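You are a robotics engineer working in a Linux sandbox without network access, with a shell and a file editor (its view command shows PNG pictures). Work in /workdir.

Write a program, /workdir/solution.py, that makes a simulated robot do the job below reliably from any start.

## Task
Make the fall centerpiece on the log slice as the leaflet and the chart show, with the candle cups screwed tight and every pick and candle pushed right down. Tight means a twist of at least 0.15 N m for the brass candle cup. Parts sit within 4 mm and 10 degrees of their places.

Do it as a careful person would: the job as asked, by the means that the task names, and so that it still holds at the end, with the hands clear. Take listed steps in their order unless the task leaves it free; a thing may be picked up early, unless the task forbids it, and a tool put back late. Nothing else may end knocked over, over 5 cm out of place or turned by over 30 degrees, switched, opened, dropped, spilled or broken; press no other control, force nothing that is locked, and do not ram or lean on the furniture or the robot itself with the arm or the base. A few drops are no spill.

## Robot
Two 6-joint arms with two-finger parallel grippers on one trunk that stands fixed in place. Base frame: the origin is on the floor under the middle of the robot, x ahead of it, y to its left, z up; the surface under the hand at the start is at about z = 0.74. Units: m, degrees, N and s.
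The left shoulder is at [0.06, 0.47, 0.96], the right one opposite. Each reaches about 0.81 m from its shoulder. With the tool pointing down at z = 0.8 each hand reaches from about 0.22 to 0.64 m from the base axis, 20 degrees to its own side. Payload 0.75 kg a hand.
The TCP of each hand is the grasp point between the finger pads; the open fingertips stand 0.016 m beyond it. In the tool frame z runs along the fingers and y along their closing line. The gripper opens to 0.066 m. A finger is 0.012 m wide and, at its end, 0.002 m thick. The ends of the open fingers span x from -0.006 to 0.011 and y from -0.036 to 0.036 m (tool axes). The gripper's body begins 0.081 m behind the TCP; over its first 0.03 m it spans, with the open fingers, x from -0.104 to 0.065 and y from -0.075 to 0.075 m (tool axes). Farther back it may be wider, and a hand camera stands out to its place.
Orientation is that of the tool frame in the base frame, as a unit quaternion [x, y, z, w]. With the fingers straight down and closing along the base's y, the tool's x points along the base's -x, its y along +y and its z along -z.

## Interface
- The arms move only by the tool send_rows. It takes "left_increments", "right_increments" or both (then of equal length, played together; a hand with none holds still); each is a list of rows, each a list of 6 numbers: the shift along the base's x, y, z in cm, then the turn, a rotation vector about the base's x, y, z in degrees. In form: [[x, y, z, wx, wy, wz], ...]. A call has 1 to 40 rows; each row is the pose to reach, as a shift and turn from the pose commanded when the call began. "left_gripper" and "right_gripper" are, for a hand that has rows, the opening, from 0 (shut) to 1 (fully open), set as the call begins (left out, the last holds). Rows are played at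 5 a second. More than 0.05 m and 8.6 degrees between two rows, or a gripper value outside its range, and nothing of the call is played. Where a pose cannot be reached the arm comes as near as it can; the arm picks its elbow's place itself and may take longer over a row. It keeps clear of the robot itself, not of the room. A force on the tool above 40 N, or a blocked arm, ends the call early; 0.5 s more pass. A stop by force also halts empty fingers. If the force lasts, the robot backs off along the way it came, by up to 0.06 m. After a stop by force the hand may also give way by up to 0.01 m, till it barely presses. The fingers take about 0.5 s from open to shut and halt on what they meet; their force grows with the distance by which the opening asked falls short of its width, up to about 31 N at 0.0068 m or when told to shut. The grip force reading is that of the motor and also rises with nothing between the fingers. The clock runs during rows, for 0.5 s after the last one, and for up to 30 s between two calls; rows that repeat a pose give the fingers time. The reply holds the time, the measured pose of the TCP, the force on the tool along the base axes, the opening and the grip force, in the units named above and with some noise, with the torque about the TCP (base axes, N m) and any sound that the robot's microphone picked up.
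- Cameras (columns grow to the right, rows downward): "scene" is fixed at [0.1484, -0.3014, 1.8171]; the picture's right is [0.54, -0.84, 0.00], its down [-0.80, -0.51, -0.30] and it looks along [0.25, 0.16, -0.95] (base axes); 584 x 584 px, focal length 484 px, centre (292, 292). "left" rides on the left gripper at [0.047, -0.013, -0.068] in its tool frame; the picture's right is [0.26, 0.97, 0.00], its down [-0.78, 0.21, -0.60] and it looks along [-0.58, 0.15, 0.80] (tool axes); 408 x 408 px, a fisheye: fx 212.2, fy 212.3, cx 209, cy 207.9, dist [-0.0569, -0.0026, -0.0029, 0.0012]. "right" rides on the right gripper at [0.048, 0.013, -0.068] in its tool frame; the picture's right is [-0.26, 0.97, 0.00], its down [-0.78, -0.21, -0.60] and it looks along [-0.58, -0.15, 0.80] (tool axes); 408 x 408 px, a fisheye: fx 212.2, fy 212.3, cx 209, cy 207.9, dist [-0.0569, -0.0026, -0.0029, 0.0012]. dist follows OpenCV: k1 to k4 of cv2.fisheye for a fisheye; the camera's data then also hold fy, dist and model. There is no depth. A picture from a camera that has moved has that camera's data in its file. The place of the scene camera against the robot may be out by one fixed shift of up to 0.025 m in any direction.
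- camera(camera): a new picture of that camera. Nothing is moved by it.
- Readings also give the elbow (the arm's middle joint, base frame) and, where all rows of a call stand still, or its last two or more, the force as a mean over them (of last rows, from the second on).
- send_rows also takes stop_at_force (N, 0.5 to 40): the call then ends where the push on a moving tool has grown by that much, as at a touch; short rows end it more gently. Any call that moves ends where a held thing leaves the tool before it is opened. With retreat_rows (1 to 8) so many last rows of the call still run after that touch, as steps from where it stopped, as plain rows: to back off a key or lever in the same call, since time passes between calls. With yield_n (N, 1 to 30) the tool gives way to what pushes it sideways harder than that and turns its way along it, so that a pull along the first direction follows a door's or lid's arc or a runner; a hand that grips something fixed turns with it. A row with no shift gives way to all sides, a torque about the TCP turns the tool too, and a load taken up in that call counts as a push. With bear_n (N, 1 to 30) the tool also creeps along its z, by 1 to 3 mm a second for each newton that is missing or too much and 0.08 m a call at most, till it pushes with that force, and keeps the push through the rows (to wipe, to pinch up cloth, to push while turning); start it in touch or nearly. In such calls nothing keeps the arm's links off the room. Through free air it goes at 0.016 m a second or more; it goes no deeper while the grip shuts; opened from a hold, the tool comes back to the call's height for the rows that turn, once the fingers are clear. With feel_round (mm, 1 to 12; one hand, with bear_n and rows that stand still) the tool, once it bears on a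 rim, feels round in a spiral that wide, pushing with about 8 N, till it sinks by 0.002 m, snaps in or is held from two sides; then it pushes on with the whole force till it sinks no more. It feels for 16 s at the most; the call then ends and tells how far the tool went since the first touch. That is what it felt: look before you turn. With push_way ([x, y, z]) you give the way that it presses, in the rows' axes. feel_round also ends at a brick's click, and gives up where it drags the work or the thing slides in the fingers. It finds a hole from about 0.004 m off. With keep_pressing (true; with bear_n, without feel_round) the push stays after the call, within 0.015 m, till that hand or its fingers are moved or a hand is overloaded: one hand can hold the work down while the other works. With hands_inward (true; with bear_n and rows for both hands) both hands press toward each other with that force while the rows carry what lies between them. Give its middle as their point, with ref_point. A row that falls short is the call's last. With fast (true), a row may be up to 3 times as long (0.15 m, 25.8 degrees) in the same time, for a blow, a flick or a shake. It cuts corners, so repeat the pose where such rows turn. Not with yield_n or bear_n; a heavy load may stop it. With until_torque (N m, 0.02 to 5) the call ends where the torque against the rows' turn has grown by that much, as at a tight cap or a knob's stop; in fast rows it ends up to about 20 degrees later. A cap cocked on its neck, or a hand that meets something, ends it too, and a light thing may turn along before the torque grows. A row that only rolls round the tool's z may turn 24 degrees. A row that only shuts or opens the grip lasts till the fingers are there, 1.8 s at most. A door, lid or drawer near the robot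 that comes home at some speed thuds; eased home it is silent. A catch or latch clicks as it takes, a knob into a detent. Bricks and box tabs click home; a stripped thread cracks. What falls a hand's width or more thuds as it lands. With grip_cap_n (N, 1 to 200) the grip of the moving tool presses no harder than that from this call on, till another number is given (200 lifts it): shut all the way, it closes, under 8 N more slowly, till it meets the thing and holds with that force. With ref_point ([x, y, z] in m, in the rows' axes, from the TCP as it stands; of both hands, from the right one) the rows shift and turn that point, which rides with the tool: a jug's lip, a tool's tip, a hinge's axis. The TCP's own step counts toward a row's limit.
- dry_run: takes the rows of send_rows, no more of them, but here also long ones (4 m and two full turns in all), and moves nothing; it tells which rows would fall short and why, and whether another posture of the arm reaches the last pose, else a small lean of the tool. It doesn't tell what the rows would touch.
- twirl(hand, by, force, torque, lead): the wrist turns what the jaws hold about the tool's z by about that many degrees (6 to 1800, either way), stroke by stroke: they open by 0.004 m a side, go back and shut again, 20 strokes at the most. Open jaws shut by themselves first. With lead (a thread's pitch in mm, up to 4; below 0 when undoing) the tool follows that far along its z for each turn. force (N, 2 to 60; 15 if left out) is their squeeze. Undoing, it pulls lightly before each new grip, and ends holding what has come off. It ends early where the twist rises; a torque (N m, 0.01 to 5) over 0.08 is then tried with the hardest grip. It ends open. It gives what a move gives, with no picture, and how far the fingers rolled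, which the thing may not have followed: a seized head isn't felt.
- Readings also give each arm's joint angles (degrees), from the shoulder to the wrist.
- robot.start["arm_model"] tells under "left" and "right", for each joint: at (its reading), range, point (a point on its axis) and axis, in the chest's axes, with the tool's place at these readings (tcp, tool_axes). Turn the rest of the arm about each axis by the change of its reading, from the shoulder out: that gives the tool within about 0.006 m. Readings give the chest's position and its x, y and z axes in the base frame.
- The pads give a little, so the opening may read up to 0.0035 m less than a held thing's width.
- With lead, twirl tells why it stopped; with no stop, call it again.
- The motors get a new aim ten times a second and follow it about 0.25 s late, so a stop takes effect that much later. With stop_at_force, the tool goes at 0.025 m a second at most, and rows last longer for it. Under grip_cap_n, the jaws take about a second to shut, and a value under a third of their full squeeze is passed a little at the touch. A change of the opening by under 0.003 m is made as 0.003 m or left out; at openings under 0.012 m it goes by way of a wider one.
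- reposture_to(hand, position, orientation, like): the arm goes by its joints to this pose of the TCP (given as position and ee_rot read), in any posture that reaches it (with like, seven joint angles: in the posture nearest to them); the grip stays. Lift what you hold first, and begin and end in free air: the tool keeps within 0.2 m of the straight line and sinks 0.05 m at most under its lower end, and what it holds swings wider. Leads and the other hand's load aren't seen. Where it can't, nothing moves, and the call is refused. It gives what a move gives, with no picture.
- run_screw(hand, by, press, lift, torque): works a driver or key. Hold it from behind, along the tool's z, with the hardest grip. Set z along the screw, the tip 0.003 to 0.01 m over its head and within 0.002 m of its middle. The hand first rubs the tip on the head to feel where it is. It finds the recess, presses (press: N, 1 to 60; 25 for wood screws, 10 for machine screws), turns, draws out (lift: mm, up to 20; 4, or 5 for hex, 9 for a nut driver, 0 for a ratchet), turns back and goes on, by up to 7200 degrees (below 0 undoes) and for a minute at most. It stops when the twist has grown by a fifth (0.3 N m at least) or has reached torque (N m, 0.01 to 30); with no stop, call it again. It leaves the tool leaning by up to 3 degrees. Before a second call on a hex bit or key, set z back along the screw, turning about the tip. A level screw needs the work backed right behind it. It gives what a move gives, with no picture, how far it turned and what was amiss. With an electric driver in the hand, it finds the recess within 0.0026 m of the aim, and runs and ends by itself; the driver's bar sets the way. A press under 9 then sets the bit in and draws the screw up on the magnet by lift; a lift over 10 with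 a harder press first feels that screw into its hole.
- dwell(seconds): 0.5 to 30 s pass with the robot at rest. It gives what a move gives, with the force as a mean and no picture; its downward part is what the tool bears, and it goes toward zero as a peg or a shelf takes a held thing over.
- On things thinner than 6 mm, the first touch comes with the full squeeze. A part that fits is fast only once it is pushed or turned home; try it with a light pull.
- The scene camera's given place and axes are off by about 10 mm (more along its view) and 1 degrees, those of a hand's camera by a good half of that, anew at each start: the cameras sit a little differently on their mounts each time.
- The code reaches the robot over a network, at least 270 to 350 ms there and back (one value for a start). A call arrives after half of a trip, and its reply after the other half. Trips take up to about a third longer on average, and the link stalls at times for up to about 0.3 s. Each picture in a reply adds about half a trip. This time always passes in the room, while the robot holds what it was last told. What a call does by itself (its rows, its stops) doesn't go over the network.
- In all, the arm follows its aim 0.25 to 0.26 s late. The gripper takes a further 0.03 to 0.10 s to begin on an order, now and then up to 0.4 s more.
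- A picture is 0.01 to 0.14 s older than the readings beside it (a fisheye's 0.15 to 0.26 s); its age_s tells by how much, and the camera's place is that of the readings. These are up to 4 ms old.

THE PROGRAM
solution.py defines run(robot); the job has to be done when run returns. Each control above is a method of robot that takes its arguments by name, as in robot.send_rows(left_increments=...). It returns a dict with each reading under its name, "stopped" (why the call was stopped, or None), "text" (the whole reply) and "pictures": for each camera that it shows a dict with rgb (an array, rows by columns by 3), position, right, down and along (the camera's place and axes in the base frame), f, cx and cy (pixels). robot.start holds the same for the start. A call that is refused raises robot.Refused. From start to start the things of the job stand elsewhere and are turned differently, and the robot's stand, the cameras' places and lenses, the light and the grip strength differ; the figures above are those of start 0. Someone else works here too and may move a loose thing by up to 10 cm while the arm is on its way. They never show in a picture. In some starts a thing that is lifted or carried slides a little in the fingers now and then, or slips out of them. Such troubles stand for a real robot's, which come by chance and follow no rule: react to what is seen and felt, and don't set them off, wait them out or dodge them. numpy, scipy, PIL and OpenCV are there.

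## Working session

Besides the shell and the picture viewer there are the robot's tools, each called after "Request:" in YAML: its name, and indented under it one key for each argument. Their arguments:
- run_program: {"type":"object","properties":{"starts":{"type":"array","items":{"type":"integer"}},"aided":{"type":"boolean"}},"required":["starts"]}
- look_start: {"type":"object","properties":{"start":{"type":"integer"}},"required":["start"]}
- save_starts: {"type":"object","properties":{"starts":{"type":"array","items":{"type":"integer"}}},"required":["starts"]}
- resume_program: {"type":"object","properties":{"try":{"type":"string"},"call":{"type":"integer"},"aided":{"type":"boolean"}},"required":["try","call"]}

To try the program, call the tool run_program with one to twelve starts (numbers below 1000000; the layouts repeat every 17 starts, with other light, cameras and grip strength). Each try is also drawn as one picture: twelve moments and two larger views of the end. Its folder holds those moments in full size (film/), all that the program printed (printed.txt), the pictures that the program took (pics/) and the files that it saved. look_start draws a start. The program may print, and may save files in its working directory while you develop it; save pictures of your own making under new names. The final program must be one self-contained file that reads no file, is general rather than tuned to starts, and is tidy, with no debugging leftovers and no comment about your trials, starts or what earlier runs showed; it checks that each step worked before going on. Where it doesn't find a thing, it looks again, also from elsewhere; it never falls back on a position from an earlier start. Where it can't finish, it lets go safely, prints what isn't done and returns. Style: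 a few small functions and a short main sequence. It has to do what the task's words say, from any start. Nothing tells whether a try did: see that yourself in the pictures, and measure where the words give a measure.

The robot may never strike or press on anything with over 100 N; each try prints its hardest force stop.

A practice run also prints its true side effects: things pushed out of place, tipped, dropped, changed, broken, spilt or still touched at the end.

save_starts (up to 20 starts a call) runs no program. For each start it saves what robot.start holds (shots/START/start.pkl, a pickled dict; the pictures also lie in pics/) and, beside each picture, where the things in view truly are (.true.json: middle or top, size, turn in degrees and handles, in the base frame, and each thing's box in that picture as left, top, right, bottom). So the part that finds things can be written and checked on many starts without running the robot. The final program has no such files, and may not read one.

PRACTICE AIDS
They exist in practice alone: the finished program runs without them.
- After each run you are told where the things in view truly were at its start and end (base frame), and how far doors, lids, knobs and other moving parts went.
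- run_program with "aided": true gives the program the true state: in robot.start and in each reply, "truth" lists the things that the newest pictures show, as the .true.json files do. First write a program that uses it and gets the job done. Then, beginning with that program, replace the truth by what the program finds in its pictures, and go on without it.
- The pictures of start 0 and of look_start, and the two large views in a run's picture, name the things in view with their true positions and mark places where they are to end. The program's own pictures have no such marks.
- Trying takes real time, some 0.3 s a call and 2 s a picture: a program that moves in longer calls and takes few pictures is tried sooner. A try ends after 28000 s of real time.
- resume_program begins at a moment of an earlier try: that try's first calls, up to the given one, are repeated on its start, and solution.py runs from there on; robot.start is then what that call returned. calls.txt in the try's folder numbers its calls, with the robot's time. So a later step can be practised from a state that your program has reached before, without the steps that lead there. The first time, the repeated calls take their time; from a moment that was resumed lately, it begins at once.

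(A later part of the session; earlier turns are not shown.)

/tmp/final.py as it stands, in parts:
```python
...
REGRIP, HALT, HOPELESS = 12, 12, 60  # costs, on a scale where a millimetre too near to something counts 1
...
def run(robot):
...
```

Request:
run_program:
  starts: [103,104,105,106,107,108,109,110,112,113]

```text
start 103: the program ran to its end; ended at 2234 s after 1085 calls; force stops 0; side effects: none; picture: runs/033_start103/film.png
truly, at the start (base frame, m): drilled log slice middle [0.487, -0.07, 0.76], turned -89.0 degrees; green hydrangea pick middle [0.55, -0.298, 0.783], turned -90.0 degrees; orange pumpkin pick middle [0.55, -0.37, 0.782], turned -43.0 degrees; red rose pick middle [0.592, -0.502, 0.753], turned -51.0 degrees; pine cone pick middle [0.346, -0.206, 0.762], turned 40.0 degrees; orange pumpkin pick middle [0.431, -0.479, 0.774], turned -178.0 degrees; white rose pick middle [0.479, -0.371, 0.777], turned 145.0 degrees; white rose pick middle [0.48, 0.148, 0.777], turned -168.0 degrees; orange pumpkin pick middle [0.54, 0.335, 0.774], turned -86.0 degrees; pine cone pick middle [0.551, 0.147, 0.787], turned -74.0 degrees; red rose pick middle [0.335, 0.288, 0.753], turned 139.0 degrees; orange pumpkin pick middle [0.478, 0.22, 0.782], turned 20.0 degrees; green hydrangea pick middle [0.55, 0.22, 0.783], turned 67.0 degrees; little chalk sign middle [0.621, 0.22, 0.782], turned -90.0 degrees; yellow taper candle middle [0.622, -0.37, 0.807], turned -90.0 degrees; yellow taper candle middle [0.622, 0.148, 0.807], turned -90.0 degrees
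truly, at the end (base frame, m): drilled log slice middle [0.474, -0.077, 0.76], turned -89.0 degrees; green hydrangea pick middle [0.55, -0.298, 0.783], turned -90.0 degrees; orange pumpkin pick middle [0.55, -0.37, 0.782], turned -43.0 degrees; red rose pick middle [0.592, -0.502, 0.753], turned -51.0 degrees; pine cone pick middle [0.346, -0.206, 0.762], turned 40.0 degrees; orange pumpkin pick middle [0.431, -0.479, 0.774], turned -178.0 degrees; white rose pick middle [0.479, -0.371, 0.777], turned 145.0 degrees; white rose pick middle [0.48, 0.148, 0.777], turned -168.0 degrees; orange pumpkin pick middle [0.54, 0.335, 0.774], turned -86.0 degrees; pine cone pick middle [0.551, 0.147, 0.787], turned -74.0 degrees; red rose pick middle [0.335, 0.288, 0.753], turned 139.0 degrees; orange pumpkin pick middle [0.478, 0.22, 0.782], turned 20.0 degrees; green hydrangea pick middle [0.55, 0.22, 0.783], turned 67.0 degrees; little chalk sign middle [0.384, 0.378, 0.774], turned -180.0 degrees; yellow taper candle middle [0.622, -0.37, 0.807], turned -90.0 degrees; yellow taper candle middle [0.622, 0.148, 0.807], turned -90.0 degrees
Looking again, as the place for the sign is not to be seen.
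Looking again, as a sign is not to be seen.
Looking again, as a sign is not to be seen.
Looking again, as a sign is not to be seen.
Looking again, as a sign is not to be seen.
Looking again, as a sign is not to be seen.
Looking again, as a sign is not to be seen.
Stopped, as a sign could not be put in its place.
Not done: sign, pumpkin, pumpkin, pumpkin, pumpkin, red rose, red rose, white rose, white rose, hydrangea, hydrangea, pine cone, pine cone, candle, candle, candle.

start 104: the program ran to its end; ended at 1294 s after 593 calls; force stops 0; side effects: none; picture: runs/033_start104/film.png
truly, at the start (base frame, m): drilled log slice middle [0.342, -0.114, 0.76], turned -84.0 degrees; green hydrangea pick middle [0.4, -0.348, 0.783], turned -90.0 degrees; orange pumpkin pick middle [0.4, -0.42, 0.782], turned -43.0 degrees; red rose pick middle [0.4, -0.569, 0.753], turned 159.0 degrees; pine cone pick middle [0.327, -0.346, 0.787], turned 51.0 degrees; orange pumpkin pick middle [0.25, -0.521, 0.757], turned -108.0 degrees; white rose pick middle [0.33, -0.421, 0.777], turned 145.0 degrees; white rose pick middle [0.33, 0.098, 0.777], turned -168.0 degrees; orange pumpkin pick middle [0.418, 0.319, 0.774], turned -148.0 degrees; pine cone pick middle [0.4, 0.097, 0.787], turned -74.0 degrees; red rose pick middle [0.23, 0.249, 0.753], turned 91.0 degrees; orange pumpkin pick middle [0.328, 0.17, 0.782], turned 20.0 degrees; green hydrangea pick middle [0.4, 0.17, 0.783], turned 67.0 degrees; little chalk sign middle [0.471, 0.17, 0.782], turned -90.0 degrees; yellow taper candle middle [0.472, -0.42, 0.807], turned -90.0 degrees; yellow taper candle middle [0.472, 0.098, 0.807], turned -90.0 degrees
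truly, at the end (base frame, m): drilled log slice middle [0.342, -0.114, 0.76], turned -84.0 degrees; green hydrangea pick middle [0.4, -0.348, 0.783], turned -90.0 degrees; orange pumpkin pick middle [0.4, -0.42, 0.782], turned -43.0 degrees; red rose pick middle [0.4, -0.569, 0.753], turned 159.0 degrees; pine cone pick middle [0.327, -0.346, 0.787], turned 51.0 degrees; orange pumpkin pick middle [0.25, -0.521, 0.757], turned -108.0 degrees; white rose pick middle [0.33, -0.421, 0.777], turned 145.0 degrees; white rose pick middle [0.33, 0.098, 0.777], turned -168.0 degrees; orange pumpkin pick middle [0.418, 0.319, 0.774], turned -148.0 degrees; pine cone pick middle [0.4, 0.097, 0.787], turned -74.0 degrees; red rose pick middle [0.23, 0.249, 0.753], turned 91.0 degrees; orange pumpkin pick middle [0.328, 0.17, 0.782], turned 20.0 degrees; green hydrangea pick middle [0.4, 0.17, 0.783], turned 67.0 degrees; little chalk sign middle [0.471, 0.17, 0.782], turned -90.0 degrees; yellow taper candle middle [0.472, -0.42, 0.807], turned -90.0 degrees; yellow taper candle middle [0.472, 0.098, 0.807], turned -90.0 degrees
Looking again, as the arm was stopped on its way.
Looking again, as the arm was stopped on its way.
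Looking again, as the arm was stopped on its way.
Looking again, as the arm was stopped on its way.
Looking again, as the arm was stopped on its way.
Looking again, as the arm was stopped on its way.
Looking again, as the arm was stopped on its way.
Stopped, as a candle cup could not be put in its place.
Not done: candle cup, candle cup, candle cup, sign, pumpkin, pumpkin, pumpkin, pumpkin, red rose, red rose, white rose, white rose, hydrangea, hydrangea, pine cone, pine cone, candle, candle, candle.

start 105: the program ran to its end; ended at 3714 s after 1653 calls; force stops 0; side effects: none; picture: runs/033_start105/film.png
truly, at the start (base frame, m): drilled log slice middle [0.375, -0.057, 0.76], turned -90.0 degrees; green hydrangea pick middle [0.45, -0.298, 0.783], turned -90.0 degrees; orange pumpkin pick middle [0.45, -0.37, 0.782], turned -43.0 degrees; red rose pick middle [0.448, -0.442, 0.777], turned 4.0 degrees; pine cone pick middle [0.377, -0.296, 0.787], turned 51.0 degrees; orange pumpkin pick middle [0.375, -0.473, 0.774], turned 161.0 degrees; white rose pick middle [0.38, -0.371, 0.777], turned 145.0 degrees; white rose pick middle [0.38, 0.148, 0.777], turned -168.0 degrees; orange pumpkin pick middle [0.45, 0.292, 0.782], turned -121.0 degrees; pine cone pick middle [0.45, 0.147, 0.787], turned -74.0 degrees; red rose pick middle [0.313, 0.332, 0.753], turned -69.0 degrees; orange pumpkin pick middle [0.378, 0.22, 0.782], turned 20.0 degrees; green hydrangea pick middle [0.45, 0.22, 0.783], turned 67.0 degrees; little chalk sign middle [0.521, 0.22, 0.782], turned -90.0 degrees; yellow taper candle middle [0.522, 0.148, 0.807], turned -90.0 degrees; yellow taper candle middle [0.522, 0.292, 0.807], turned -90.0 degrees
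truly, at the end (base frame, m): drilled log slice middle [0.356, -0.052, 0.76], turned -95.0 degrees; green hydrangea pick middle [0.469, -0.088, 0.787], turned 177.0 degrees; orange pumpkin pick middle [0.439, -0.137, 0.786], turned -137.0 degrees; red rose pick middle [0.391, -0.165, 0.781], turned -60.0 degrees; pine cone pick middle [0.335, -0.172, 0.791], turned -44.0 degrees; orange pumpkin pick middle [0.286, -0.148, 0.786], turned 68.0 degrees; white rose pick middle [0.251, -0.108, 0.781], turned 132.0 degrees; white rose pick middle [0.261, 0.021, 0.781], turned -162.0 degrees; orange pumpkin pick middle [0.302, 0.055, 0.786], turned 148.0 degrees; pine cone pick middle [0.357, 0.067, 0.791], turned -107.0 degrees; red rose pick middle [0.413, 0.053, 0.781], turned 166.0 degrees; orange pumpkin pick middle [0.453, 0.017, 0.786], turned -53.0 degrees; green hydrangea pick middle [0.475, -0.035, 0.787], turned -78.0 degrees; little chalk sign middle [0.237, -0.042, 0.786], turned -95.0 degrees; yellow taper candle middle [0.332, -0.086, 0.844], turned 176.0 degrees; yellow taper candle middle [0.397, -0.056, 0.844], turned -24.0 degrees
Looking again, as the candle cup is not in the fingers.
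The centerpiece is done.

start 106: the program ran to its end; ended at 5688 s after 2621 calls; force stops 0; side effects: none; picture: runs/033_start106/film.png
truly, at the start (base frame, m): drilled log slice middle [0.459, -0.132, 0.76], turned -89.0 degrees; green hydrangea pick middle [0.55, -0.348, 0.783], turned -90.0 degrees; orange pumpkin pick middle [0.55, -0.42, 0.782], turned -43.0 degrees; red rose pick middle [0.59, -0.559, 0.753], turned -17.0 degrees; pine cone pick middle [0.477, -0.347, 0.787], turned 51.0 degrees; orange pumpkin pick middle [0.542, -0.583, 0.774], turned -23.0 degrees; white rose pick middle [0.479, -0.421, 0.777], turned 145.0 degrees; white rose pick middle [0.48, 0.098, 0.777], turned -168.0 degrees; orange pumpkin pick middle [0.596, 0.302, 0.774], turned 39.0 degrees; pine cone pick middle [0.55, 0.097, 0.787], turned -74.0 degrees; red rose pick middle [0.387, 0.231, 0.753], turned 152.0 degrees; orange pumpkin pick middle [0.429, 0.187, 0.757], turned -21.0 degrees; green hydrangea pick middle [0.55, 0.17, 0.783], turned 67.0 degrees; little chalk sign middle [0.621, 0.17, 0.782], turned -90.0 degrees; yellow taper candle middle [0.622, -0.42, 0.807], turned -90.0 degrees; yellow taper candle middle [0.622, 0.098, 0.807], turned -90.0 degrees
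truly, at the end (base frame, m): drilled log slice middle [0.456, -0.133, 0.76], turned -90.0 degrees; green hydrangea pick middle [0.574, -0.161, 0.787], turned 102.0 degrees; orange pumpkin pick middle [0.547, -0.21, 0.786], turned -133.0 degrees; red rose pick middle [0.505, -0.245, 0.781], turned 131.0 degrees; pine cone pick middle [0.449, -0.253, 0.791], turned -40.0 degrees; orange pumpkin pick middle [0.396, -0.238, 0.786], turned -111.0 degrees; white rose pick middle [0.354, -0.2, 0.781], turned 57.0 degrees; white rose pick middle [0.353, -0.072, 0.781], turned 43.0 degrees; orange pumpkin pick middle [0.393, -0.031, 0.786], turned 69.0 degrees; pine cone pick middle [0.448, -0.015, 0.791], turned -66.0 degrees; red rose pick middle [0.502, -0.02, 0.781], turned -97.0 degrees; orange pumpkin pick middle [0.547, -0.054, 0.786], turned 151.0 degrees; green hydrangea pick middle [0.572, -0.104, 0.787], turned 52.0 degrees; little chalk sign middle [0.337, -0.134, 0.785], turned -90.0 degrees; yellow taper candle middle [0.436, -0.169, 0.844], turned 179.0 degrees; yellow taper candle middle [0.499, -0.133, 0.844], turned 159.0 degrees
Looking again, as the fingers met something beside the pumpkin.
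Looking again, as the red rose could not be passed from hand to hand.
Looking again, as the candle is not where it was.
Looking again, as the candle did not stay in its place.
Looking again, as the candle is not where it was.
Looking again, as the candle is not where it was.
Looking again, as the candle is not where it was.
Looking again, as the candle is not where it was.
Looking again, as the candle is not where it was.
Looking again, as the candle is not where it was.
Stopped, as a candle could not be put in its place.
Not done: candle.

start 107: the program ran to its end; ended at 3140 s after 1396 calls; force stops 0; side effects: none; picture: runs/033_start107/film.png
truly, at the start (base frame, m): drilled log slice middle [0.376, -0.015, 0.76], turned -96.0 degrees; green hydrangea pick middle [0.4, -0.248, 0.783], turned -90.0 degrees; orange pumpkin pick middle [0.4, -0.32, 0.782], turned -43.0 degrees; red rose pick middle [0.398, -0.392, 0.777], turned 4.0 degrees; pine cone pick middle [0.327, -0.246, 0.787], turned 51.0 degrees; orange pumpkin pick middle [0.303, -0.455, 0.774], turned 121.0 degrees; white rose pick middle [0.33, -0.321, 0.777], turned 145.0 degrees; white rose pick middle [0.33, 0.198, 0.777], turned -168.0 degrees; orange pumpkin pick middle [0.4, 0.342, 0.782], turned -121.0 degrees; pine cone pick middle [0.4, 0.197, 0.787], turned -74.0 degrees; red rose pick middle [0.207, 0.388, 0.753], turned 47.0 degrees; orange pumpkin pick middle [0.328, 0.27, 0.782], turned 20.0 degrees; green hydrangea pick middle [0.4, 0.27, 0.783], turned 67.0 degrees; little chalk sign middle [0.471, 0.27, 0.782], turned -90.0 degrees; yellow taper candle middle [0.472, -0.32, 0.807], turned -90.0 degrees; yellow taper candle middle [0.472, 0.198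, 0.807], turned -90.0 degrees
truly, at the end (base frame, m): drilled log slice middle [0.373, -0.019, 0.76], turned -97.0 degrees; green hydrangea pick middle [0.4, -0.248, 0.783], turned -90.0 degrees; orange pumpkin pick middle [0.455, -0.108, 0.786], turned -142.0 degrees; red rose pick middle [0.405, -0.132, 0.781], turned -90.0 degrees; pine cone pick middle [0.327, -0.246, 0.787], turned 51.0 degrees; orange pumpkin pick middle [0.299, -0.113, 0.786], turned 23.0 degrees; white rose pick middle [0.33, -0.321, 0.777], turned 145.0 degrees; white rose pick middle [0.33, 0.198, 0.777], turned -168.0 degrees; orange pumpkin pick middle [0.325, 0.091, 0.786], turned 141.0 degrees; pine cone pick middle [0.4, 0.197, 0.787], turned -74.0 degrees; red rose pick middle [0.207, 0.388, 0.753], turned 47.0 degrees; orange pumpkin pick middle [0.474, 0.048, 0.786], turned -46.0 degrees; green hydrangea pick middle [0.4, 0.27, 0.783], turned 67.0 degrees; little chalk sign middle [0.255, -0.004, 0.785], turned -98.0 degrees; yellow taper candle middle [0.472, -0.32, 0.807], turned -90.0 degrees; yellow taper candle middle [0.472, 0.198, 0.807], turned -90.0 degrees
Looking again, as the candle cup is not where it was.
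Looking again, as the arm was stopped on its way.
Looking again, as the arm was stopped on its way.
Looking again, as the arm was stopped on its way.
Looking again, as the arm was stopped on its way.
Looking again, as no way to take the red rose to its place.
Looking again, as the arm was stopped on its way.
Looking again, as the arm was stopped on its way.
Stopped, as a red rose could not be put in its place.
Not done: red rose, white rose, white rose, hydrangea, hydrangea, pine cone, pine cone, candle, candle, candle.

start 108: the program ran to its end; ended at 4556 s after 1936 calls; force stops 0; side effects: none; picture: runs/033_start108/film.png
truly, at the start (base frame, m): drilled log slice middle [0.382, -0.018, 0.76], turned -94.0 degrees; green hydrangea pick middle [0.4, -0.248, 0.783], turned -90.0 degrees; orange pumpkin pick middle [0.4, -0.32, 0.782], turned -43.0 degrees; red rose pick middle [0.424, -0.451, 0.753], turned -59.0 degrees; pine cone pick middle [0.327, -0.246, 0.787], turned 51.0 degrees; orange pumpkin pick middle [0.328, -0.392, 0.782], turned 98.0 degrees; white rose pick middle [0.33, -0.321, 0.777], turned 145.0 degrees; white rose pick middle [0.33, 0.198, 0.777], turned -168.0 degrees; orange pumpkin pick middle [0.427, 0.398, 0.774], turned -166.0 degrees; pine cone pick middle [0.4, 0.197, 0.787], turned -74.0 degrees; red rose pick middle [0.339, 0.382, 0.769], turned 164.0 degrees; orange pumpkin pick middle [0.328, 0.27, 0.782], turned 20.0 degrees; green hydrangea pick middle [0.4, 0.27, 0.783], turned 67.0 degrees; little chalk sign middle [0.471, 0.27, 0.782], turned -90.0 degrees; yellow taper candle middle [0.472, -0.32, 0.807], turned -90.0 degrees; yellow taper candle middle [0.472, 0.198, 0.807], turned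 -90.0 degrees
truly, at the end (base frame, m): drilled log slice middle [0.383, -0.019, 0.76], turned -95.0 degrees; green hydrangea pick middle [0.496, -0.055, 0.787], turned 87.0 degrees; orange pumpkin pick middle [0.468, -0.104, 0.786], turned -138.0 degrees; red rose pick middle [0.436, 0.09, 0.781], turned -72.0 degrees; pine cone pick middle [0.365, -0.138, 0.791], turned 6.0 degrees; orange pumpkin pick middle [0.314, -0.116, 0.786], turned 4.0 degrees; white rose pick middle [0.279, -0.076, 0.781], turned 129.0 degrees; white rose pick middle [0.287, 0.055, 0.781], turned -149.0 degrees; orange pumpkin pick middle [0.329, 0.087, 0.786], turned 99.0 degrees; pine cone pick middle [0.382, 0.101, 0.791], turned -148.0 degrees; red rose pick middle [0.419, -0.135, 0.781], turned 47.0 degrees; orange pumpkin pick middle [0.479, 0.051, 0.786], turned 68.0 degrees; green hydrangea pick middle [0.502, -0.001, 0.787], turned -79.0 degrees; little chalk sign middle [0.264, -0.01, 0.786], turned -95.0 degrees; yellow taper candle middle [0.359, -0.053, 0.844], turned 174.0 degrees; yellow taper candle middle [0.425, -0.023, 0.844], turned -144.0 degrees
Looking again, as the fingers met something beside the red rose.
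Looking again, as the fingers met something beside the red rose.
Looking again, as the red rose is not in the fingers.
Looking again, as a red rose is not to be seen.
The centerpiece is done.

start 109: the program ran to its end; ended at 4109 s after 1742 calls; force stops 0; side effects: none; picture: runs/033_start109/film.png
truly, at the start (base frame, m): drilled log slice middle [0.43, 0.032, 0.76], turned -92.0 degrees; green hydrangea pick middle [0.5, -0.198, 0.783], turned -90.0 degrees; orange pumpkin pick middle [0.5, -0.27, 0.782], turned -43.0 degrees; red rose pick middle [0.549, -0.391, 0.766], turned -21.0 degrees; pine cone pick middle [0.427, -0.196, 0.787], turned 51.0 degrees; orange pumpkin pick middle [0.346, -0.523, 0.764], turned 96.0 degrees; white rose pick middle [0.43, -0.271, 0.777], turned 145.0 degrees; white rose pick middle [0.43, 0.248, 0.777], turned -168.0 degrees; orange pumpkin pick middle [0.51, 0.428, 0.774], turned 148.0 degrees; pine cone pick middle [0.5, 0.247, 0.787], turned -74.0 degrees; red rose pick middle [0.426, 0.393, 0.777], turned -27.0 degrees; orange pumpkin pick middle [0.428, 0.32, 0.782], turned 20.0 degrees; green hydrangea pick middle [0.5, 0.32, 0.783], turned 67.0 degrees; little chalk sign middle [0.571, 0.32, 0.782], turned -90.0 degrees; yellow taper candle middle [0.572, -0.27, 0.807], turned -90.0 degrees; yellow taper candle middle [0.572, 0.248, 0.807], turned -90.0 degrees
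truly, at the end (base frame, m): drilled log slice middle [0.431, 0.034, 0.76], turned -92.0 degrees; green hydrangea pick middle [0.547, 0.0, 0.787], turned -30.0 degrees; orange pumpkin pick middle [0.52, -0.047, 0.786], turned -76.0 degrees; red rose pick middle [0.474, -0.076, 0.781], turned -106.0 degrees; pine cone pick middle [0.42, -0.086, 0.791], turned 20.0 degrees; orange pumpkin pick middle [0.366, -0.068, 0.786], turned -106.0 degrees; white rose pick middle [0.33, -0.027, 0.781], turned 141.0 degrees; white rose pick middle [0.333, 0.103, 0.781], turned -156.0 degrees; orange pumpkin pick middle [0.373, 0.138, 0.786], turned 61.0 degrees; pine cone pick middle [0.427, 0.153, 0.791], turned -136.0 degrees; red rose pick middle [0.483, 0.145, 0.781], turned -118.0 degrees; orange pumpkin pick middle [0.526, 0.108, 0.786], turned -69.0 degrees; green hydrangea pick middle [0.551, 0.056, 0.787], turned 62.0 degrees; little chalk sign middle [0.312, 0.038, 0.786], turned -92.0 degrees; yellow taper candle middle [0.409, -0.002, 0.844], turned -53.0 degrees; yellow taper candle middle [0.474, 0.032, 0.844], turned -148.0 degrees
The centerpiece is done.

start 110: the program ran to its end; ended at 4652 s after 2044 calls; force stops 0; side effects: none; picture: runs/033_start110/film.png
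truly, at the start (base frame, m): drilled log slice middle [0.454, -0.096, 0.76], turned -90.0 degrees; green hydrangea pick middle [0.5, -0.298, 0.783], turned -90.0 degrees; orange pumpkin pick middle [0.5, -0.37, 0.782], turned -43.0 degrees; red rose pick middle [0.555, -0.528, 0.753], turned -9.0 degrees; pine cone pick middle [0.427, -0.297, 0.787], turned 51.0 degrees; orange pumpkin pick middle [0.364, -0.331, 0.764], turned 135.0 degrees; white rose pick middle [0.429, -0.371, 0.777], turned 145.0 degrees; white rose pick middle [0.43, 0.148, 0.777], turned -168.0 degrees; orange pumpkin pick middle [0.611, 0.356, 0.774], turned -40.0 degrees; pine cone pick middle [0.501, 0.147, 0.787], turned -74.0 degrees; red rose pick middle [0.406, 0.355, 0.752], turned 106.0 degrees; orange pumpkin pick middle [0.428, 0.22, 0.782], turned 20.0 degrees; green hydrangea pick middle [0.5, 0.22, 0.783], turned 67.0 degrees; little chalk sign middle [0.571, 0.22, 0.782], turned -90.0 degrees; yellow taper candle middle [0.572, -0.37, 0.807], turned -90.0 degrees; yellow taper candle middle [0.572, 0.148, 0.807], turned -90.0 degrees
truly, at the end (base frame, m): drilled log slice middle [0.443, -0.099, 0.76], turned -93.0 degrees; green hydrangea pick middle [0.56, -0.131, 0.787], turned 176.0 degrees; orange pumpkin pick middle [0.376, -0.198, 0.786], turned -136.0 degrees; red rose pick middle [0.483, -0.211, 0.781], turned -107.0 degrees; pine cone pick middle [0.43, -0.219, 0.791], turned 72.0 degrees; orange pumpkin pick middle [0.53, -0.179, 0.786], turned -61.0 degrees; white rose pick middle [0.339, -0.159, 0.781], turned 124.0 degrees; white rose pick middle [0.345, -0.033, 0.781], turned 91.0 degrees; orange pumpkin pick middle [0.386, 0.006, 0.786], turned -132.0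 degrees; pine cone pick middle [0.441, 0.02, 0.791], turned -104.0 degrees; red rose pick middle [0.495, 0.007, 0.781], turned 85.0 degrees; orange pumpkin pick middle [0.538, -0.025, 0.786], turned -83.0 degrees; green hydrangea pick middle [0.56, -0.075, 0.787], turned 67.0 degrees; little chalk sign middle [0.323, -0.093, 0.785], turned -93.0 degrees; yellow taper candle middle [0.42, -0.134, 0.844], turned -178.0 degrees; yellow taper candle middle [0.485, -0.101, 0.844], turned -172.0 degrees
Looking again, as the place for the candle cup is not to be seen.
Looking again, as the red rose could not be passed from hand to hand.
The centerpiece is done.

start 112: the program ran to its end; ended at 2009 s after 956 calls; force stops 0; side effects: none; picture: runs/033_start112/film.png
truly, at the start (base frame, m): drilled log slice middle [0.484, -0.074, 0.76], turned -89.0 degrees; green hydrangea pick middle [0.55, -0.298, 0.783], turned -90.0 degrees; orange pumpkin pick middle [0.55, -0.37, 0.782], turned -43.0 degrees; red rose pick middle [0.622, -0.535, 0.753], turned 64.0 degrees; pine cone pick middle [0.43, -0.235, 0.769], turned 124.0 degrees; orange pumpkin pick middle [0.463, -0.475, 0.774], turned -105.0 degrees; white rose pick middle [0.479, -0.371, 0.777], turned 145.0 degrees; white rose pick middle [0.48, 0.148, 0.777], turned -168.0 degrees; orange pumpkin pick middle [0.559, 0.326, 0.774], turned -152.0 degrees; pine cone pick middle [0.551, 0.147, 0.787], turned -74.0 degrees; red rose pick middle [0.476, 0.293, 0.777], turned -27.0 degrees; orange pumpkin pick middle [0.478, 0.22, 0.782], turned 20.0 degrees; green hydrangea pick middle [0.55, 0.22, 0.783], turned 67.0 degrees; little chalk sign middle [0.621, 0.22, 0.782], turned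 -90.0 degrees; yellow taper candle middle [0.622, -0.37, 0.807], turned -90.0 degrees; yellow taper candle middle [0.622, 0.148, 0.807], turned -90.0 degrees
truly, at the end (base frame, m): drilled log slice middle [0.483, -0.077, 0.76], turned -89.0 degrees; green hydrangea pick middle [0.55, -0.298, 0.783], turned -90.0 degrees; orange pumpkin pick middle [0.55, -0.37, 0.782], turned -43.0 degrees; red rose pick middle [0.622, -0.535, 0.753], turned 64.0 degrees; pine cone pick middle [0.429, -0.236, 0.769], turned 122.0 degrees; orange pumpkin pick middle [0.463, -0.475, 0.774], turned -105.0 degrees; white rose pick middle [0.479, -0.371, 0.777], turned 145.0 degrees; white rose pick middle [0.48, 0.148, 0.777], turned -168.0 degrees; orange pumpkin pick middle [0.559, 0.326, 0.774], turned -152.0 degrees; pine cone pick middle [0.551, 0.147, 0.787], turned -74.0 degrees; red rose pick middle [0.476, 0.293, 0.777], turned -27.0 degrees; orange pumpkin pick middle [0.478, 0.22, 0.782], turned 20.0 degrees; green hydrangea pick middle [0.55, 0.22, 0.783], turned 67.0 degrees; little chalk sign middle [0.621, 0.22, 0.782], turned -90.0 degrees; yellow taper candle middle [0.622, -0.37, 0.807], turned -90.0 degrees; yellow taper candle middle [0.622, 0.148, 0.807], turned -90.0 degrees
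Looking again, as the candle cup is not in the fingers.
Looking again, as the candle cup is not where it was.
Looking again, as the candle cup is not where it was.
Looking again, as the candle cup is not where it was.
Looking again, as the candle cup is not where it was.
Looking again, as the candle cup is not where it was.
Looking again, as the candle cup is not where it was.
Stopped, as a candle cup could not be put in its place.
Not done: candle cup, sign, pumpkin, pumpkin, pumpkin, pumpkin, red rose, red rose, white rose, white rose, hydrangea, hydrangea, pine cone, pine cone, candle, candle, candle.

start 113: the program ran to its end; ended at 6175 s after 2746 calls; force stops 0; side effects: none; picture: runs/033_start113/film.png
truly, at the start (base frame, m): drilled log slice middle [0.382, -0.08, 0.76], turned -89.0 degrees; green hydrangea pick middle [0.45, -0.298, 0.783], turned -90.0 degrees; orange pumpkin pick middle [0.45, -0.37, 0.782], turned -43.0 degrees; red rose pick middle [0.445, -0.522, 0.753], turned 68.0 degrees; pine cone pick middle [0.377, -0.297, 0.787], turned 51.0 degrees; orange pumpkin pick middle [0.324, -0.459, 0.757], turned 16.0 degrees; white rose pick middle [0.379, -0.371, 0.777], turned 145.0 degrees; white rose pick middle [0.38, 0.148, 0.777], turned -168.0 degrees; orange pumpkin pick middle [0.467, 0.346, 0.774], turned -37.0 degrees; pine cone pick middle [0.451, 0.147, 0.787], turned -74.0 degrees; red rose pick middle [0.284, 0.369, 0.753], turned -5.0 degrees; orange pumpkin pick middle [0.337, 0.236, 0.774], turned -112.0 degrees; green hydrangea pick middle [0.45, 0.22, 0.783], turned 67.0 degrees; little chalk sign middle [0.521, 0.22, 0.782], turned -90.0 degrees; yellow taper candle middle [0.522, -0.37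, 0.807], turned -90.0 degrees; yellow taper candle middle [0.522, 0.148, 0.807], turned -90.0 degrees
truly, at the end (base frame, m): drilled log slice middle [0.378, -0.084, 0.76], turned -89.0 degrees; green hydrangea pick middle [0.494, -0.11, 0.787], turned 177.0 degrees; orange pumpkin pick middle [0.471, -0.16, 0.786], turned -132.0 degrees; red rose pick middle [0.425, -0.194, 0.781], turned -45.0 degrees; pine cone pick middle [0.371, -0.203, 0.791], turned 25.0 degrees; orange pumpkin pick middle [0.317, -0.187, 0.786], turned -46.0 degrees; white rose pick middle [0.279, -0.149, 0.781], turned 155.0 degrees; white rose pick middle [0.275, -0.023, 0.781], turned 104.0 degrees; orange pumpkin pick middle [0.315, 0.018, 0.786], turned -126.0 degrees; pine cone pick middle [0.384, 0.447, 0.764], turned 123.0 degrees; red rose pick middle [0.424, 0.029, 0.781], turned -119.0 degrees; orange pumpkin pick middle [0.469, -0.007, 0.786], turned 88.0 degrees; green hydrangea pick middle [0.496, -0.055, 0.787], turned -121.0 degrees; little chalk sign middle [0.259, -0.085, 0.785], turned -89.0 degrees; yellow taper candle middle [0.522, -0.37, 0.807], turned -90.0 degrees; yellow taper candle middle [0.522, 0.148, 0.807], turned -90.0 degrees
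Looking again, as the pumpkin is not where it was.
Looking again, as the fingers met something beside the pumpkin.
Looking again, as the fingers met something beside the pumpkin.
Looking again, as the fingers met something beside the pumpkin.
Looking again, as the fingers met something beside the pumpkin.
Looking again, as the fingers met something beside the pumpkin.
Looking again, as the way is out of reach.
Looking again, as the place for the pine cone is not to be seen.
Looking again, as the place for the pine cone is not to be seen.
Looking again, as the place for the pine cone is not to be seen.
Looking again, as the place for the pine cone is not to be seen.
Looking again, as the fingers met something beside the pine cone.
Looking again, as the fingers met something beside the pine cone.
Looking again, as the fingers met something beside the pine cone.
Stopped, as a pine cone could not be put in its place.
Not done: pine cone, candle, candle, candle.
```

```bash
cd /workdir && sed -i 's/elif l.startswith(.  regrip.): out+=. REGRIP./elif l.startswith("  regrip"): out+=" REGRIP"\n    elif l.startswith("  cost"): n=num(l.replace("inf","99")); out+=" k%d\/%d"%(n[0],n[1]) if n[0]>8 else ""\n    elif l.startswith("  taker missed"): out+=" MISSED"/' cnotes.py && cat > bad.py <<'E'
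"""only the moves with something odd"""
import sys,subprocess,re
for l in subprocess.run(['python3','cnotes.py',sys.argv[1]],capture_output=True,text=True).stdout.split('\n'):
    if l.startswith('==') or re.search(r'!!|MET|OOR|STOP|MISSED|\. \. \. \. | k\d|H[0-6]\d\(|H-|REGRIP.*REGRIP',l): print(re.sub(r'( \.){4,}',lambda m:' .x%d'%(len(m.group(0))//2),l)[:int(sys.argv[2]) if len(sys.argv)>2 else 260])
E
python3 bad.py 033_start103,033_start104,033_start105,033_start106,033_start107,033_start112 230
```

```text
== 033_start103
80 cup L c4 w28 H95(-2,0,0|24) . p(0.4,-0.7,-4) P-4 Sr45/0 creep1074:0.12 STOP612 creep1128:0.11 STOP624 creep1188:0.17 ok #637
119 sign L c6 t64/4 w5 H82(4,0,-3|24) !!128 e for sign is not to be seen #754 !!133 a sign is not to be seen #820 !!137 a sign is not to be seen #886 !!141 a sign is not to be seen #952 !!145 a sign is not to be seen #1018 !!149 a
== 033_start104
5 cup R c43 OOR !!7 arm was stopped on its way #232
11 cup R c43 OOR !!13 arm was stopped on its way #303
17 cup R c43 OOR !!19 arm was stopped on its way #374
23 cup R c45 OOR !!25 arm was stopped on its way #445
29 cup R c43 OOR !!31 arm was stopped on its way #516
35 cup R c43 OOR !!37 arm was stopped on its way #587
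41 cup R c43 OOR !!43 arm was stopped on its way
== 033_start105
54 cup R c1 w27 H96(0,0,1|5) . p(-0.2,-0.3,-5) P-5 Sr45/7 creep1068:0.10 STOP439 !!86 candle cup is not in fingers #512 Sr18/0 t93/3 creep6:0.30 ok #537
== 033_start106
124 sign L c21 w57 H89(0,0,-4|17) k99/2 REGRIP H83(3,0,-5|28) p(-0.3,-0.6,-12) P-19 ok #645
162 pumpkin L c34 STOP713 MET !!166 met something beside pumpkin #781
170 pumpkin L c44 w45 H96(3,0,4|52) k50/7 REGRIP H96(0,0,-1|42) k8/7 p(-0.2,-0.5,-13) P-20 ok #878
223 red rose R c23 w31 H95(8,-3,-5|60) k90/0 REGRIP STOP1034 MISSED !!238  be passed from hand to hand #1134
242 red rose R c14 t90/3 w37 H94(0,-1,2|60) k89/0 REGRIP H91(10,3,0|15) p(-0.2,0.4,-13) P-21 t92/3 ok #1226
265 red rose L c16 w34 H93(0,-1,0|67) k60/2 REGRIP H94(1,0,2|24) p(-0.0,-0.3,-12) P-19 t91/4 ok #1324
404 candle R c0 t54/8 !!406 candle is not where it was #1919
410 candle R c0 t61/0 w19 H99(0,0,0|0) cup97(0.5,1.7) p(0.4,0.1,-12) P-22 OOR ok #1991
441 candle L c7 t91/5 w19 H98(-2,1,-12|32) cup89(-0.4,-1.3) . . p(-1.5,-0.1,-13) P-21 t61/5 t66/8 !!457 le did not stay in its place #2253
461 candle R c1 t84/14 !!463 candle is not where it was #2325
467 candle R c10 t63/12 !!469 candle is not where it was #2397
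473 candle R c13 t79/14 !!475 candle is not where it was #2469
479 candle R c1 t85/14 !!481 candle is not where it was #2542
485 candle R c7 t65/14 !!487 candle is not where it was #2614
491 candle R c6 t78/14 !!493 candle is not where it was
== 033_start107
38 cup R c33 t0/0 !!40 ndle cup is not where it was #367
210 red rose L c66 OOR !!212 arm was stopped on its way #1045
216 red rose L c61 OOR !!218 arm was stopped on its way #1115
222 red rose L c61 OOR !!224 arm was stopped on its way #1185
228 red rose L c62 OOR !!230 arm was stopped on its way #1255 !!234 o take red rose to its place #1321
238 red rose L c67 OOR !!240 arm was stopped on its way #1391
244 red rose L c65 OOR !!246 arm was stopped on its way
== 033_start112
75 cup L c4 w27 H96(-1,0,-2|24) . p(0.4,-0.5,-3) P-3 Sr45/0 !!94 candle cup is not in fingers #577 Sr45/0 t0/1 !!100 ndle cup is not where it was #651 Sr45/0 t0/0 !!106 ndle cup is not where it was #725 Sr45/0 t0/1 !!112 ndle cup 
```

```bash
cd /workdir && python3 bad.py 033_start108,033_start109,033_start110,033_start113 250; echo; sed -n '84,95p' runs/033_start112/notes.txt | cut -c1-150;  sed -n '72,86p' runs/033_start105/notes.txt | cut -c1-150; sed -n '94,116p' runs/033_start103/notes.txt | cut -c1-150
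```

```text
== 033_start108
200 red rose R c21 STOP848 MET !!204 et something beside red rose #916
208 red rose R c24 STOP922 MET !!212 et something beside red rose #990
216 red rose R c28 w29 H91(7,2,0|96) k431/0 REGRIP H89(1,-8,15|39) k17/0 p(-1.2,1.1,-12) P-14 !!236 red rose is not in fingers #1143
253 red rose R c0 w39 H96(2,0,-1|8) p(0.3,0.1,-13) P-17 ok #1248 !!268 a red rose is not to be seen #1316
272 red rose R c23 w40 H96(1,2,0|31) k8/5 p(-1.0,-0.7,-13) P-25 t91/4 ok #1386
== 033_start109
79 cup L c0 w27 H90(0,0,-1|0) . . . p(-0.2,0.5,-5) P-5 Sl35/0 creep1062:0.13 STOP594 creep1206:0.39 ok #607
163 pumpkin R c12 w40 H56(2,4,0|123) k99/0 REGRIP MISSED H90(2,4,1|121) k99/0 REGRIP H97(-1,0,3|0) p(-0.3,-0.4,-14) P-19 ok #931
== 033_start110
5 cup R c8 w27 H94(0,0,-2|25) . p(0.3,-0.5,-3) P-3 Sr45/0 creep1320:0.16 STOP291 creep1398:0.13 STOP303 creep1464:0.04 STOP315 creep1518:0.17 ok #328
47 cup R c1 w27 H98(3,0,1|0) !!56 candle cup is not to be seen #452
164 pumpkin R c12 w40 H78(-5,-2,5|121) k99/0 REGRIP H97(-1,-1,7|2) p(0.6,0.4,-12) P-18 ok #896
232 red rose R c16 w43 H94(-1,1,0|52) k24/0 REGRIP H94(2,-1,0|5) p(-0.3,-0.7,-12) P-19 ok #1167
255 red rose L c26 w31 H89(-5,3,-6|69) k78/1 REGRIP STOP1204 MISSED !!270  be passed from hand to hand #1308
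274 red rose L c15 w31 H76(2,0,0|70) k119/1 REGRIP H85(-2,1,-1|11) p(0.3,0.5,-12) P-17 t94/3 ok #1405
== 033_start113
156 pumpkin L c3 t0/0 !!158 pumpkin is not where it was #779
162 pumpkin L c14 w40 H95(2,0,-3|66) k87/1 REGRIP H97(0,0,3|13) p(-0.2,-1.1,-14) P-19 ok #870
185 pumpkin R c10 STOP877 MET !!189 met something beside pumpkin #945
193 pumpkin R c16 STOP951 MET !!197 met something beside pumpkin #1019
201 pumpkin R c11 STOP1025 MET !!205 met something beside pumpkin #1093
209 pumpkin R c17 STOP1099 MET !!213 met something beside pumpkin #1167
217 pumpkin R c17 STOP1173 MET !!221 met something beside pumpkin #1241
225 pumpkin R c16 w40 H95(1,0,0|70) k122/0 REGRIP H97(-3,-1,6|2) p(-0.8,-0.2,-14) P-18 ok #1327
263 red rose R c14 w34 H95(0,-1,-2|65) k105/0 REGRIP H93(-4,1,-1|3) p(0.1,-0.7,-12) P-18 t91/3 ok #1467
286 red rose L c13 w35 H86(-1,0,-1|71) k107/0 REGRIP H84(3,0,1|2) p(-0.6,0.5,-13) P-18 t93/3 ok #1577
354 hydrangea L c5 w34 H87(0,0,0|25) OOR !!365 way is out of reach #1867
369 hydrangea L c17 w32 H87(1,-1,3|104) k99/3 REGRIP H92(-12,-2,9|30) p(0.2,-0.4,-12) P-17 t79/3 ok #1962
407 pine cone L c0 w41 H95(0,1,-1|0) !!416  pine cone is not to be seen #2137
420 pine cone L c41 t72/3 w46 H95(0,1,-1|68) k46/0 REGRIP H97(-2,-1,3|0) !!437  pine cone is not to be seen #2289
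441 pine cone L c45 w49 H96(4,0,4|67) k53/0 REGRIP H96(3,2,3|2) !!458  pine cone is not to be seen #2440
462 pine cone L c12 w41 H93(2,0,0|94) k153/0 REGRIP H97(-2,1,2|2) !!479  pine cone is not to be seen #2592
483 pine cone L c12 t66/1 STOP2597 MET !!487 t something beside pine cone #2665
491 pine cone L c25 t69/1 STOP2670 MET !!495 t something beside pine cone #2738
499 pine cone L c29 STOP2743 MET !!503 t something beside pine cone

  cost 2.5 least 2.1
  holes [ 1  2  3  8  9 10 11] [-2.4 -1.4 -9.9]
  poke [4.8 4.  1.2] p [465.6 -41.1 802.4] tilt 24.9 F [-0.4  1.7  5.4] Tq [0.02, 0.07, -0.03] w 0.0274 21.9 
  poke [ 0.4 -0.5 -3.1] p [461.3 -45.3 798. ] tilt 25.3 F [-5.   6.3  6.5] Tq [0.08, 0.08, 0.02] w 0.0274 22.0 
  pushed [ 0.4 -0.5 -3.1] p [461.3 -45.3 798. ] tilt 25.3 F [-5.   6.3  6.5] Tq [0.08, 0.08, 0.02] w 0.0274 22.0 
  there: likeness 0.78 change [ 1.2 -1.   1.8]
  screw right 45 0.00011459665254114654
  there: likeness 0.92 change [-0.3 -0.4  0.1]
  grip p [458.8 -46.6 793.8] tilt 0.5 F [-0.3 -1.1  0.4] Tq [0.05, -0.06, 0.0] w 0.0274 21.6 
  stroke to 264 twist 0.07 p [460.1 -45.5 799. ] tilt 0.1 F [ 0.1  0.2 -1.3] Tq [-0.06, 0.01, 0.07] w 0.0274 21.9 
  grip p [460.8 -45.8 797.5] tilt 0.2 F [ 3.8  4.4 -1.3] Tq [-0.02, 0.04, -0.04] w 0.0 17.0 
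TROUBLE the candle cup is not in the fingers
  stroke to 264 twist 0.08 p [358.2 -91.  796.7] tilt 7.0 F [ 2.2 -0.3  0.4] Tq [0.06, -0.15, 0.06] w 0.0269 26.1 
  grip p [355.8 -90.5 797.4] tilt 6.6 F [-1.5  0.  -2.5] Tq [0.09, 0.07, 0.08] w 0.0274 26.2 
  stroke to 528 twist 0.05 p [357.5 -90.8 796.3] tilt 7.1 F [1.1 2.6 2.7] Tq [0.05, 0.02, 0.05] w 0.0273 26.1 
  grip p [356.9 -89.9 796.3] tilt 7.2 F [1.4 2.8 0.2] Tq [-0.09, -0.11, 0.03] w 0.0276 25.9 
  stroke to 792 twist 0.03 p [356.7 -89.7 795.6] tilt 7.1 F [1.4 2.2 1. ] Tq [-0.12, 0.09, 0.05] w 0.0276 26.2 
  grip p [355.9 -90.3 795.6] tilt 6.5 F [-0.7  0.  -2.4] Tq [0.02, -0.02, 0.03] w 0.0276 26.1 
  stroke to 1056 twist 0.14 p [357.4 -90.5 794.9] tilt 7.1 F [2.7 1.8 2.5] Tq [-0.12, 0.12, 0.16] w 0.0276 25.7 
  grip p [356.3 -90.4 795. ] tilt 7.1 F [1.9 3.  0.1] Tq [0.05, 0.06, -0.08] w 0.0272 25.8 
   [427 stopped: stopped in row 4 (right hand): the torque grew by the amount asked; the commanded pose is now the measured one]
  stroke to 1068 twist -0.21 p [356.3 -89.9 795.1] tilt 6.7 F [1.  0.5 2.8] Tq [-0.03, -0.01, -0.22] w 0.0268 26.1 stopped in row 4 (right hand): the 
  grip p [355.8 -90.8 794.6] tilt 7.0 F [ 2.5  3.5 -0.7] Tq [0.14, 0.07, -0.08] w 0.0276 25.7 
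  creep [0.2  0.13 0.08 0.08 0.07 0.09 0.19] p [355.8 -90.4 795.7] tilt 7.0 F [-2.6 -4.1  0.5] Tq [-0.01, 0.06, 0.19] w 0.027 26.5 
   [439 stopped: stopped in row 24 (right hand): the held thing left the tool; the commanded pose is now the measured one]
  stroke to 1206 twist 0.01 p [360.7 -99.4 801. ] tilt 8.6 F [ 1.1  1.4 -0.8] Tq [0.02, 0.01, 0.01] w 0.0 20.9 stopped in row 24 (right hand): the hel
  grip p [361.5 -77.8 805. ] tilt 10.0 F [11.2 12.1  5.3] Tq [-0.01, 0.03, -0.2] w 0.0 20.6 
  there: likeness 0.77 change [ 0.  -0.6  0.6]
  screw right 45 0.00011459665254114654
  there: likeness 0.93 change [-1.  -1.6  0.4]
  grip p [462.3 -40.8 798.5] tilt 0.1 F [-0.5 -1.   1.9] Tq [0.05, 0.08, 0.01] w 0.0271 23.1 
  stroke to 264 twist 0.09 p [463.3 -40.6 797.8] tilt 0.5 F [1.5 1.6 2.1] Tq [-0.16, 0.1, 0.09] w 0.0268 23.0 
  grip p [461.9 -41.1 799.2] tilt 0.3 F [1.  1.  3.3] Tq [-0.01, 0.07, 0.01] w 0.0272 22.6 
  stroke to 528 twist 0.11 p [464.  -41.3 798. ] tilt 0.6 F [3.5 4.1 5.6] Tq [-0.17, 0.05, 0.11] w 0.027 22.9 
  grip p [461.3 -41.6 790.9] tilt 0.4 F [6.9 5.9 0.6] Tq [-0.13, 0.01, 0.02] w 0.027 23.0 
  stroke to 792 twist 0.08 p [459.7 -45.8 790.6] tilt 1.3 F [-3.8 -5.2 -6.2] Tq [0.17, -0.27, 0.08] w 0.027 22.7 
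  grip p [462.6 -41.5 790.2] tilt 0.2 F [3.9 5.1 0.3] Tq [-0.03, 0.04, -0.01] w 0.0253 22.4 
  stroke to 1056 twist 0.07 p [453.5 -36.  789.6] tilt 0.6 F [3.7 7.6 0.2] Tq [-0.06, 0.16, 0.07] w 0.0244 22.4 
  grip p [461.8 -40.9 790.6] tilt 0.1 F [4.3 4.6 0.4] Tq [-0.21, -0.07, 0.0] w 0.0268 22.9 
   [600 stopped: stopped in row 4 (right hand): the torque grew by the amount asked; the commanded pose is now the measured one]
  stroke to 1074 twist -0.23 p [460.1 -42.4 790.7] tilt 0.8 F [-4.1 -3.6  0.2] Tq [0.13, -0.02, -0.23] w 0.0268 22.7 stopped in row 4 (right hand): th
  grip p [462.1 -40.5 793.4] tilt 0.0 F [ 4.4  4.1 -0.4] Tq [0.08, -0.01, 0.09] w 0.0265 22.3 
  creep [0.06 0.14 0.06 0.09 0.1  0.16 0.2 ] p [462.3 -42.  794.6] tilt 0.3 F [-3.3 -5.7 -2.7] Tq [0.16, 0.02, 0.2] w 0.0257 23.2 
   [612 stopped: stopped in row 10 (right hand): the held thing left the tool; the commanded pose is now the measured one]
  stroke to 1128 twist -0.02 p [478.1 -52.4 801.3] tilt 1.2 F [-4.  -5.1  0.4] Tq [0.03, 0.01, -0.02] w 0.0 17.5 stopped in row 10 (right hand): the h
  grip p [460.6 -41.1 788.1] tilt 0.4 F [5.3 5.3 0.6] Tq [-0.06, 0.05, -0.03] w 0.0254 22.9 
  creep [0.15 0.33 0.29 0.05 0.03 0.09 0.09] p [461.6 -42.2 789.8] tilt 0.5 F [-0.1  2.4 -4.5] Tq [0.09, 0.03, 0.09] w 0.024 22.7 
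   [624 stopped: stopped in row 10 (right hand): the held thing left the tool; the commanded pose is now the measured one]
  stroke to 1188 twist -0.02 p [476.8 -51.8 799.3] tilt 1.0 F [-3.9 -4.9  0.6] Tq [0.02, -0.03, -0.02] w 0.0 15.8 stopped in row 10 (right hand): the 
  grip p [460.9 -40.6 793.4] tilt 0.3 F [-2.3 -1.8 -0.9] Tq [-0.06, -0.15, -0.04] w 0.0239 22.9 
```

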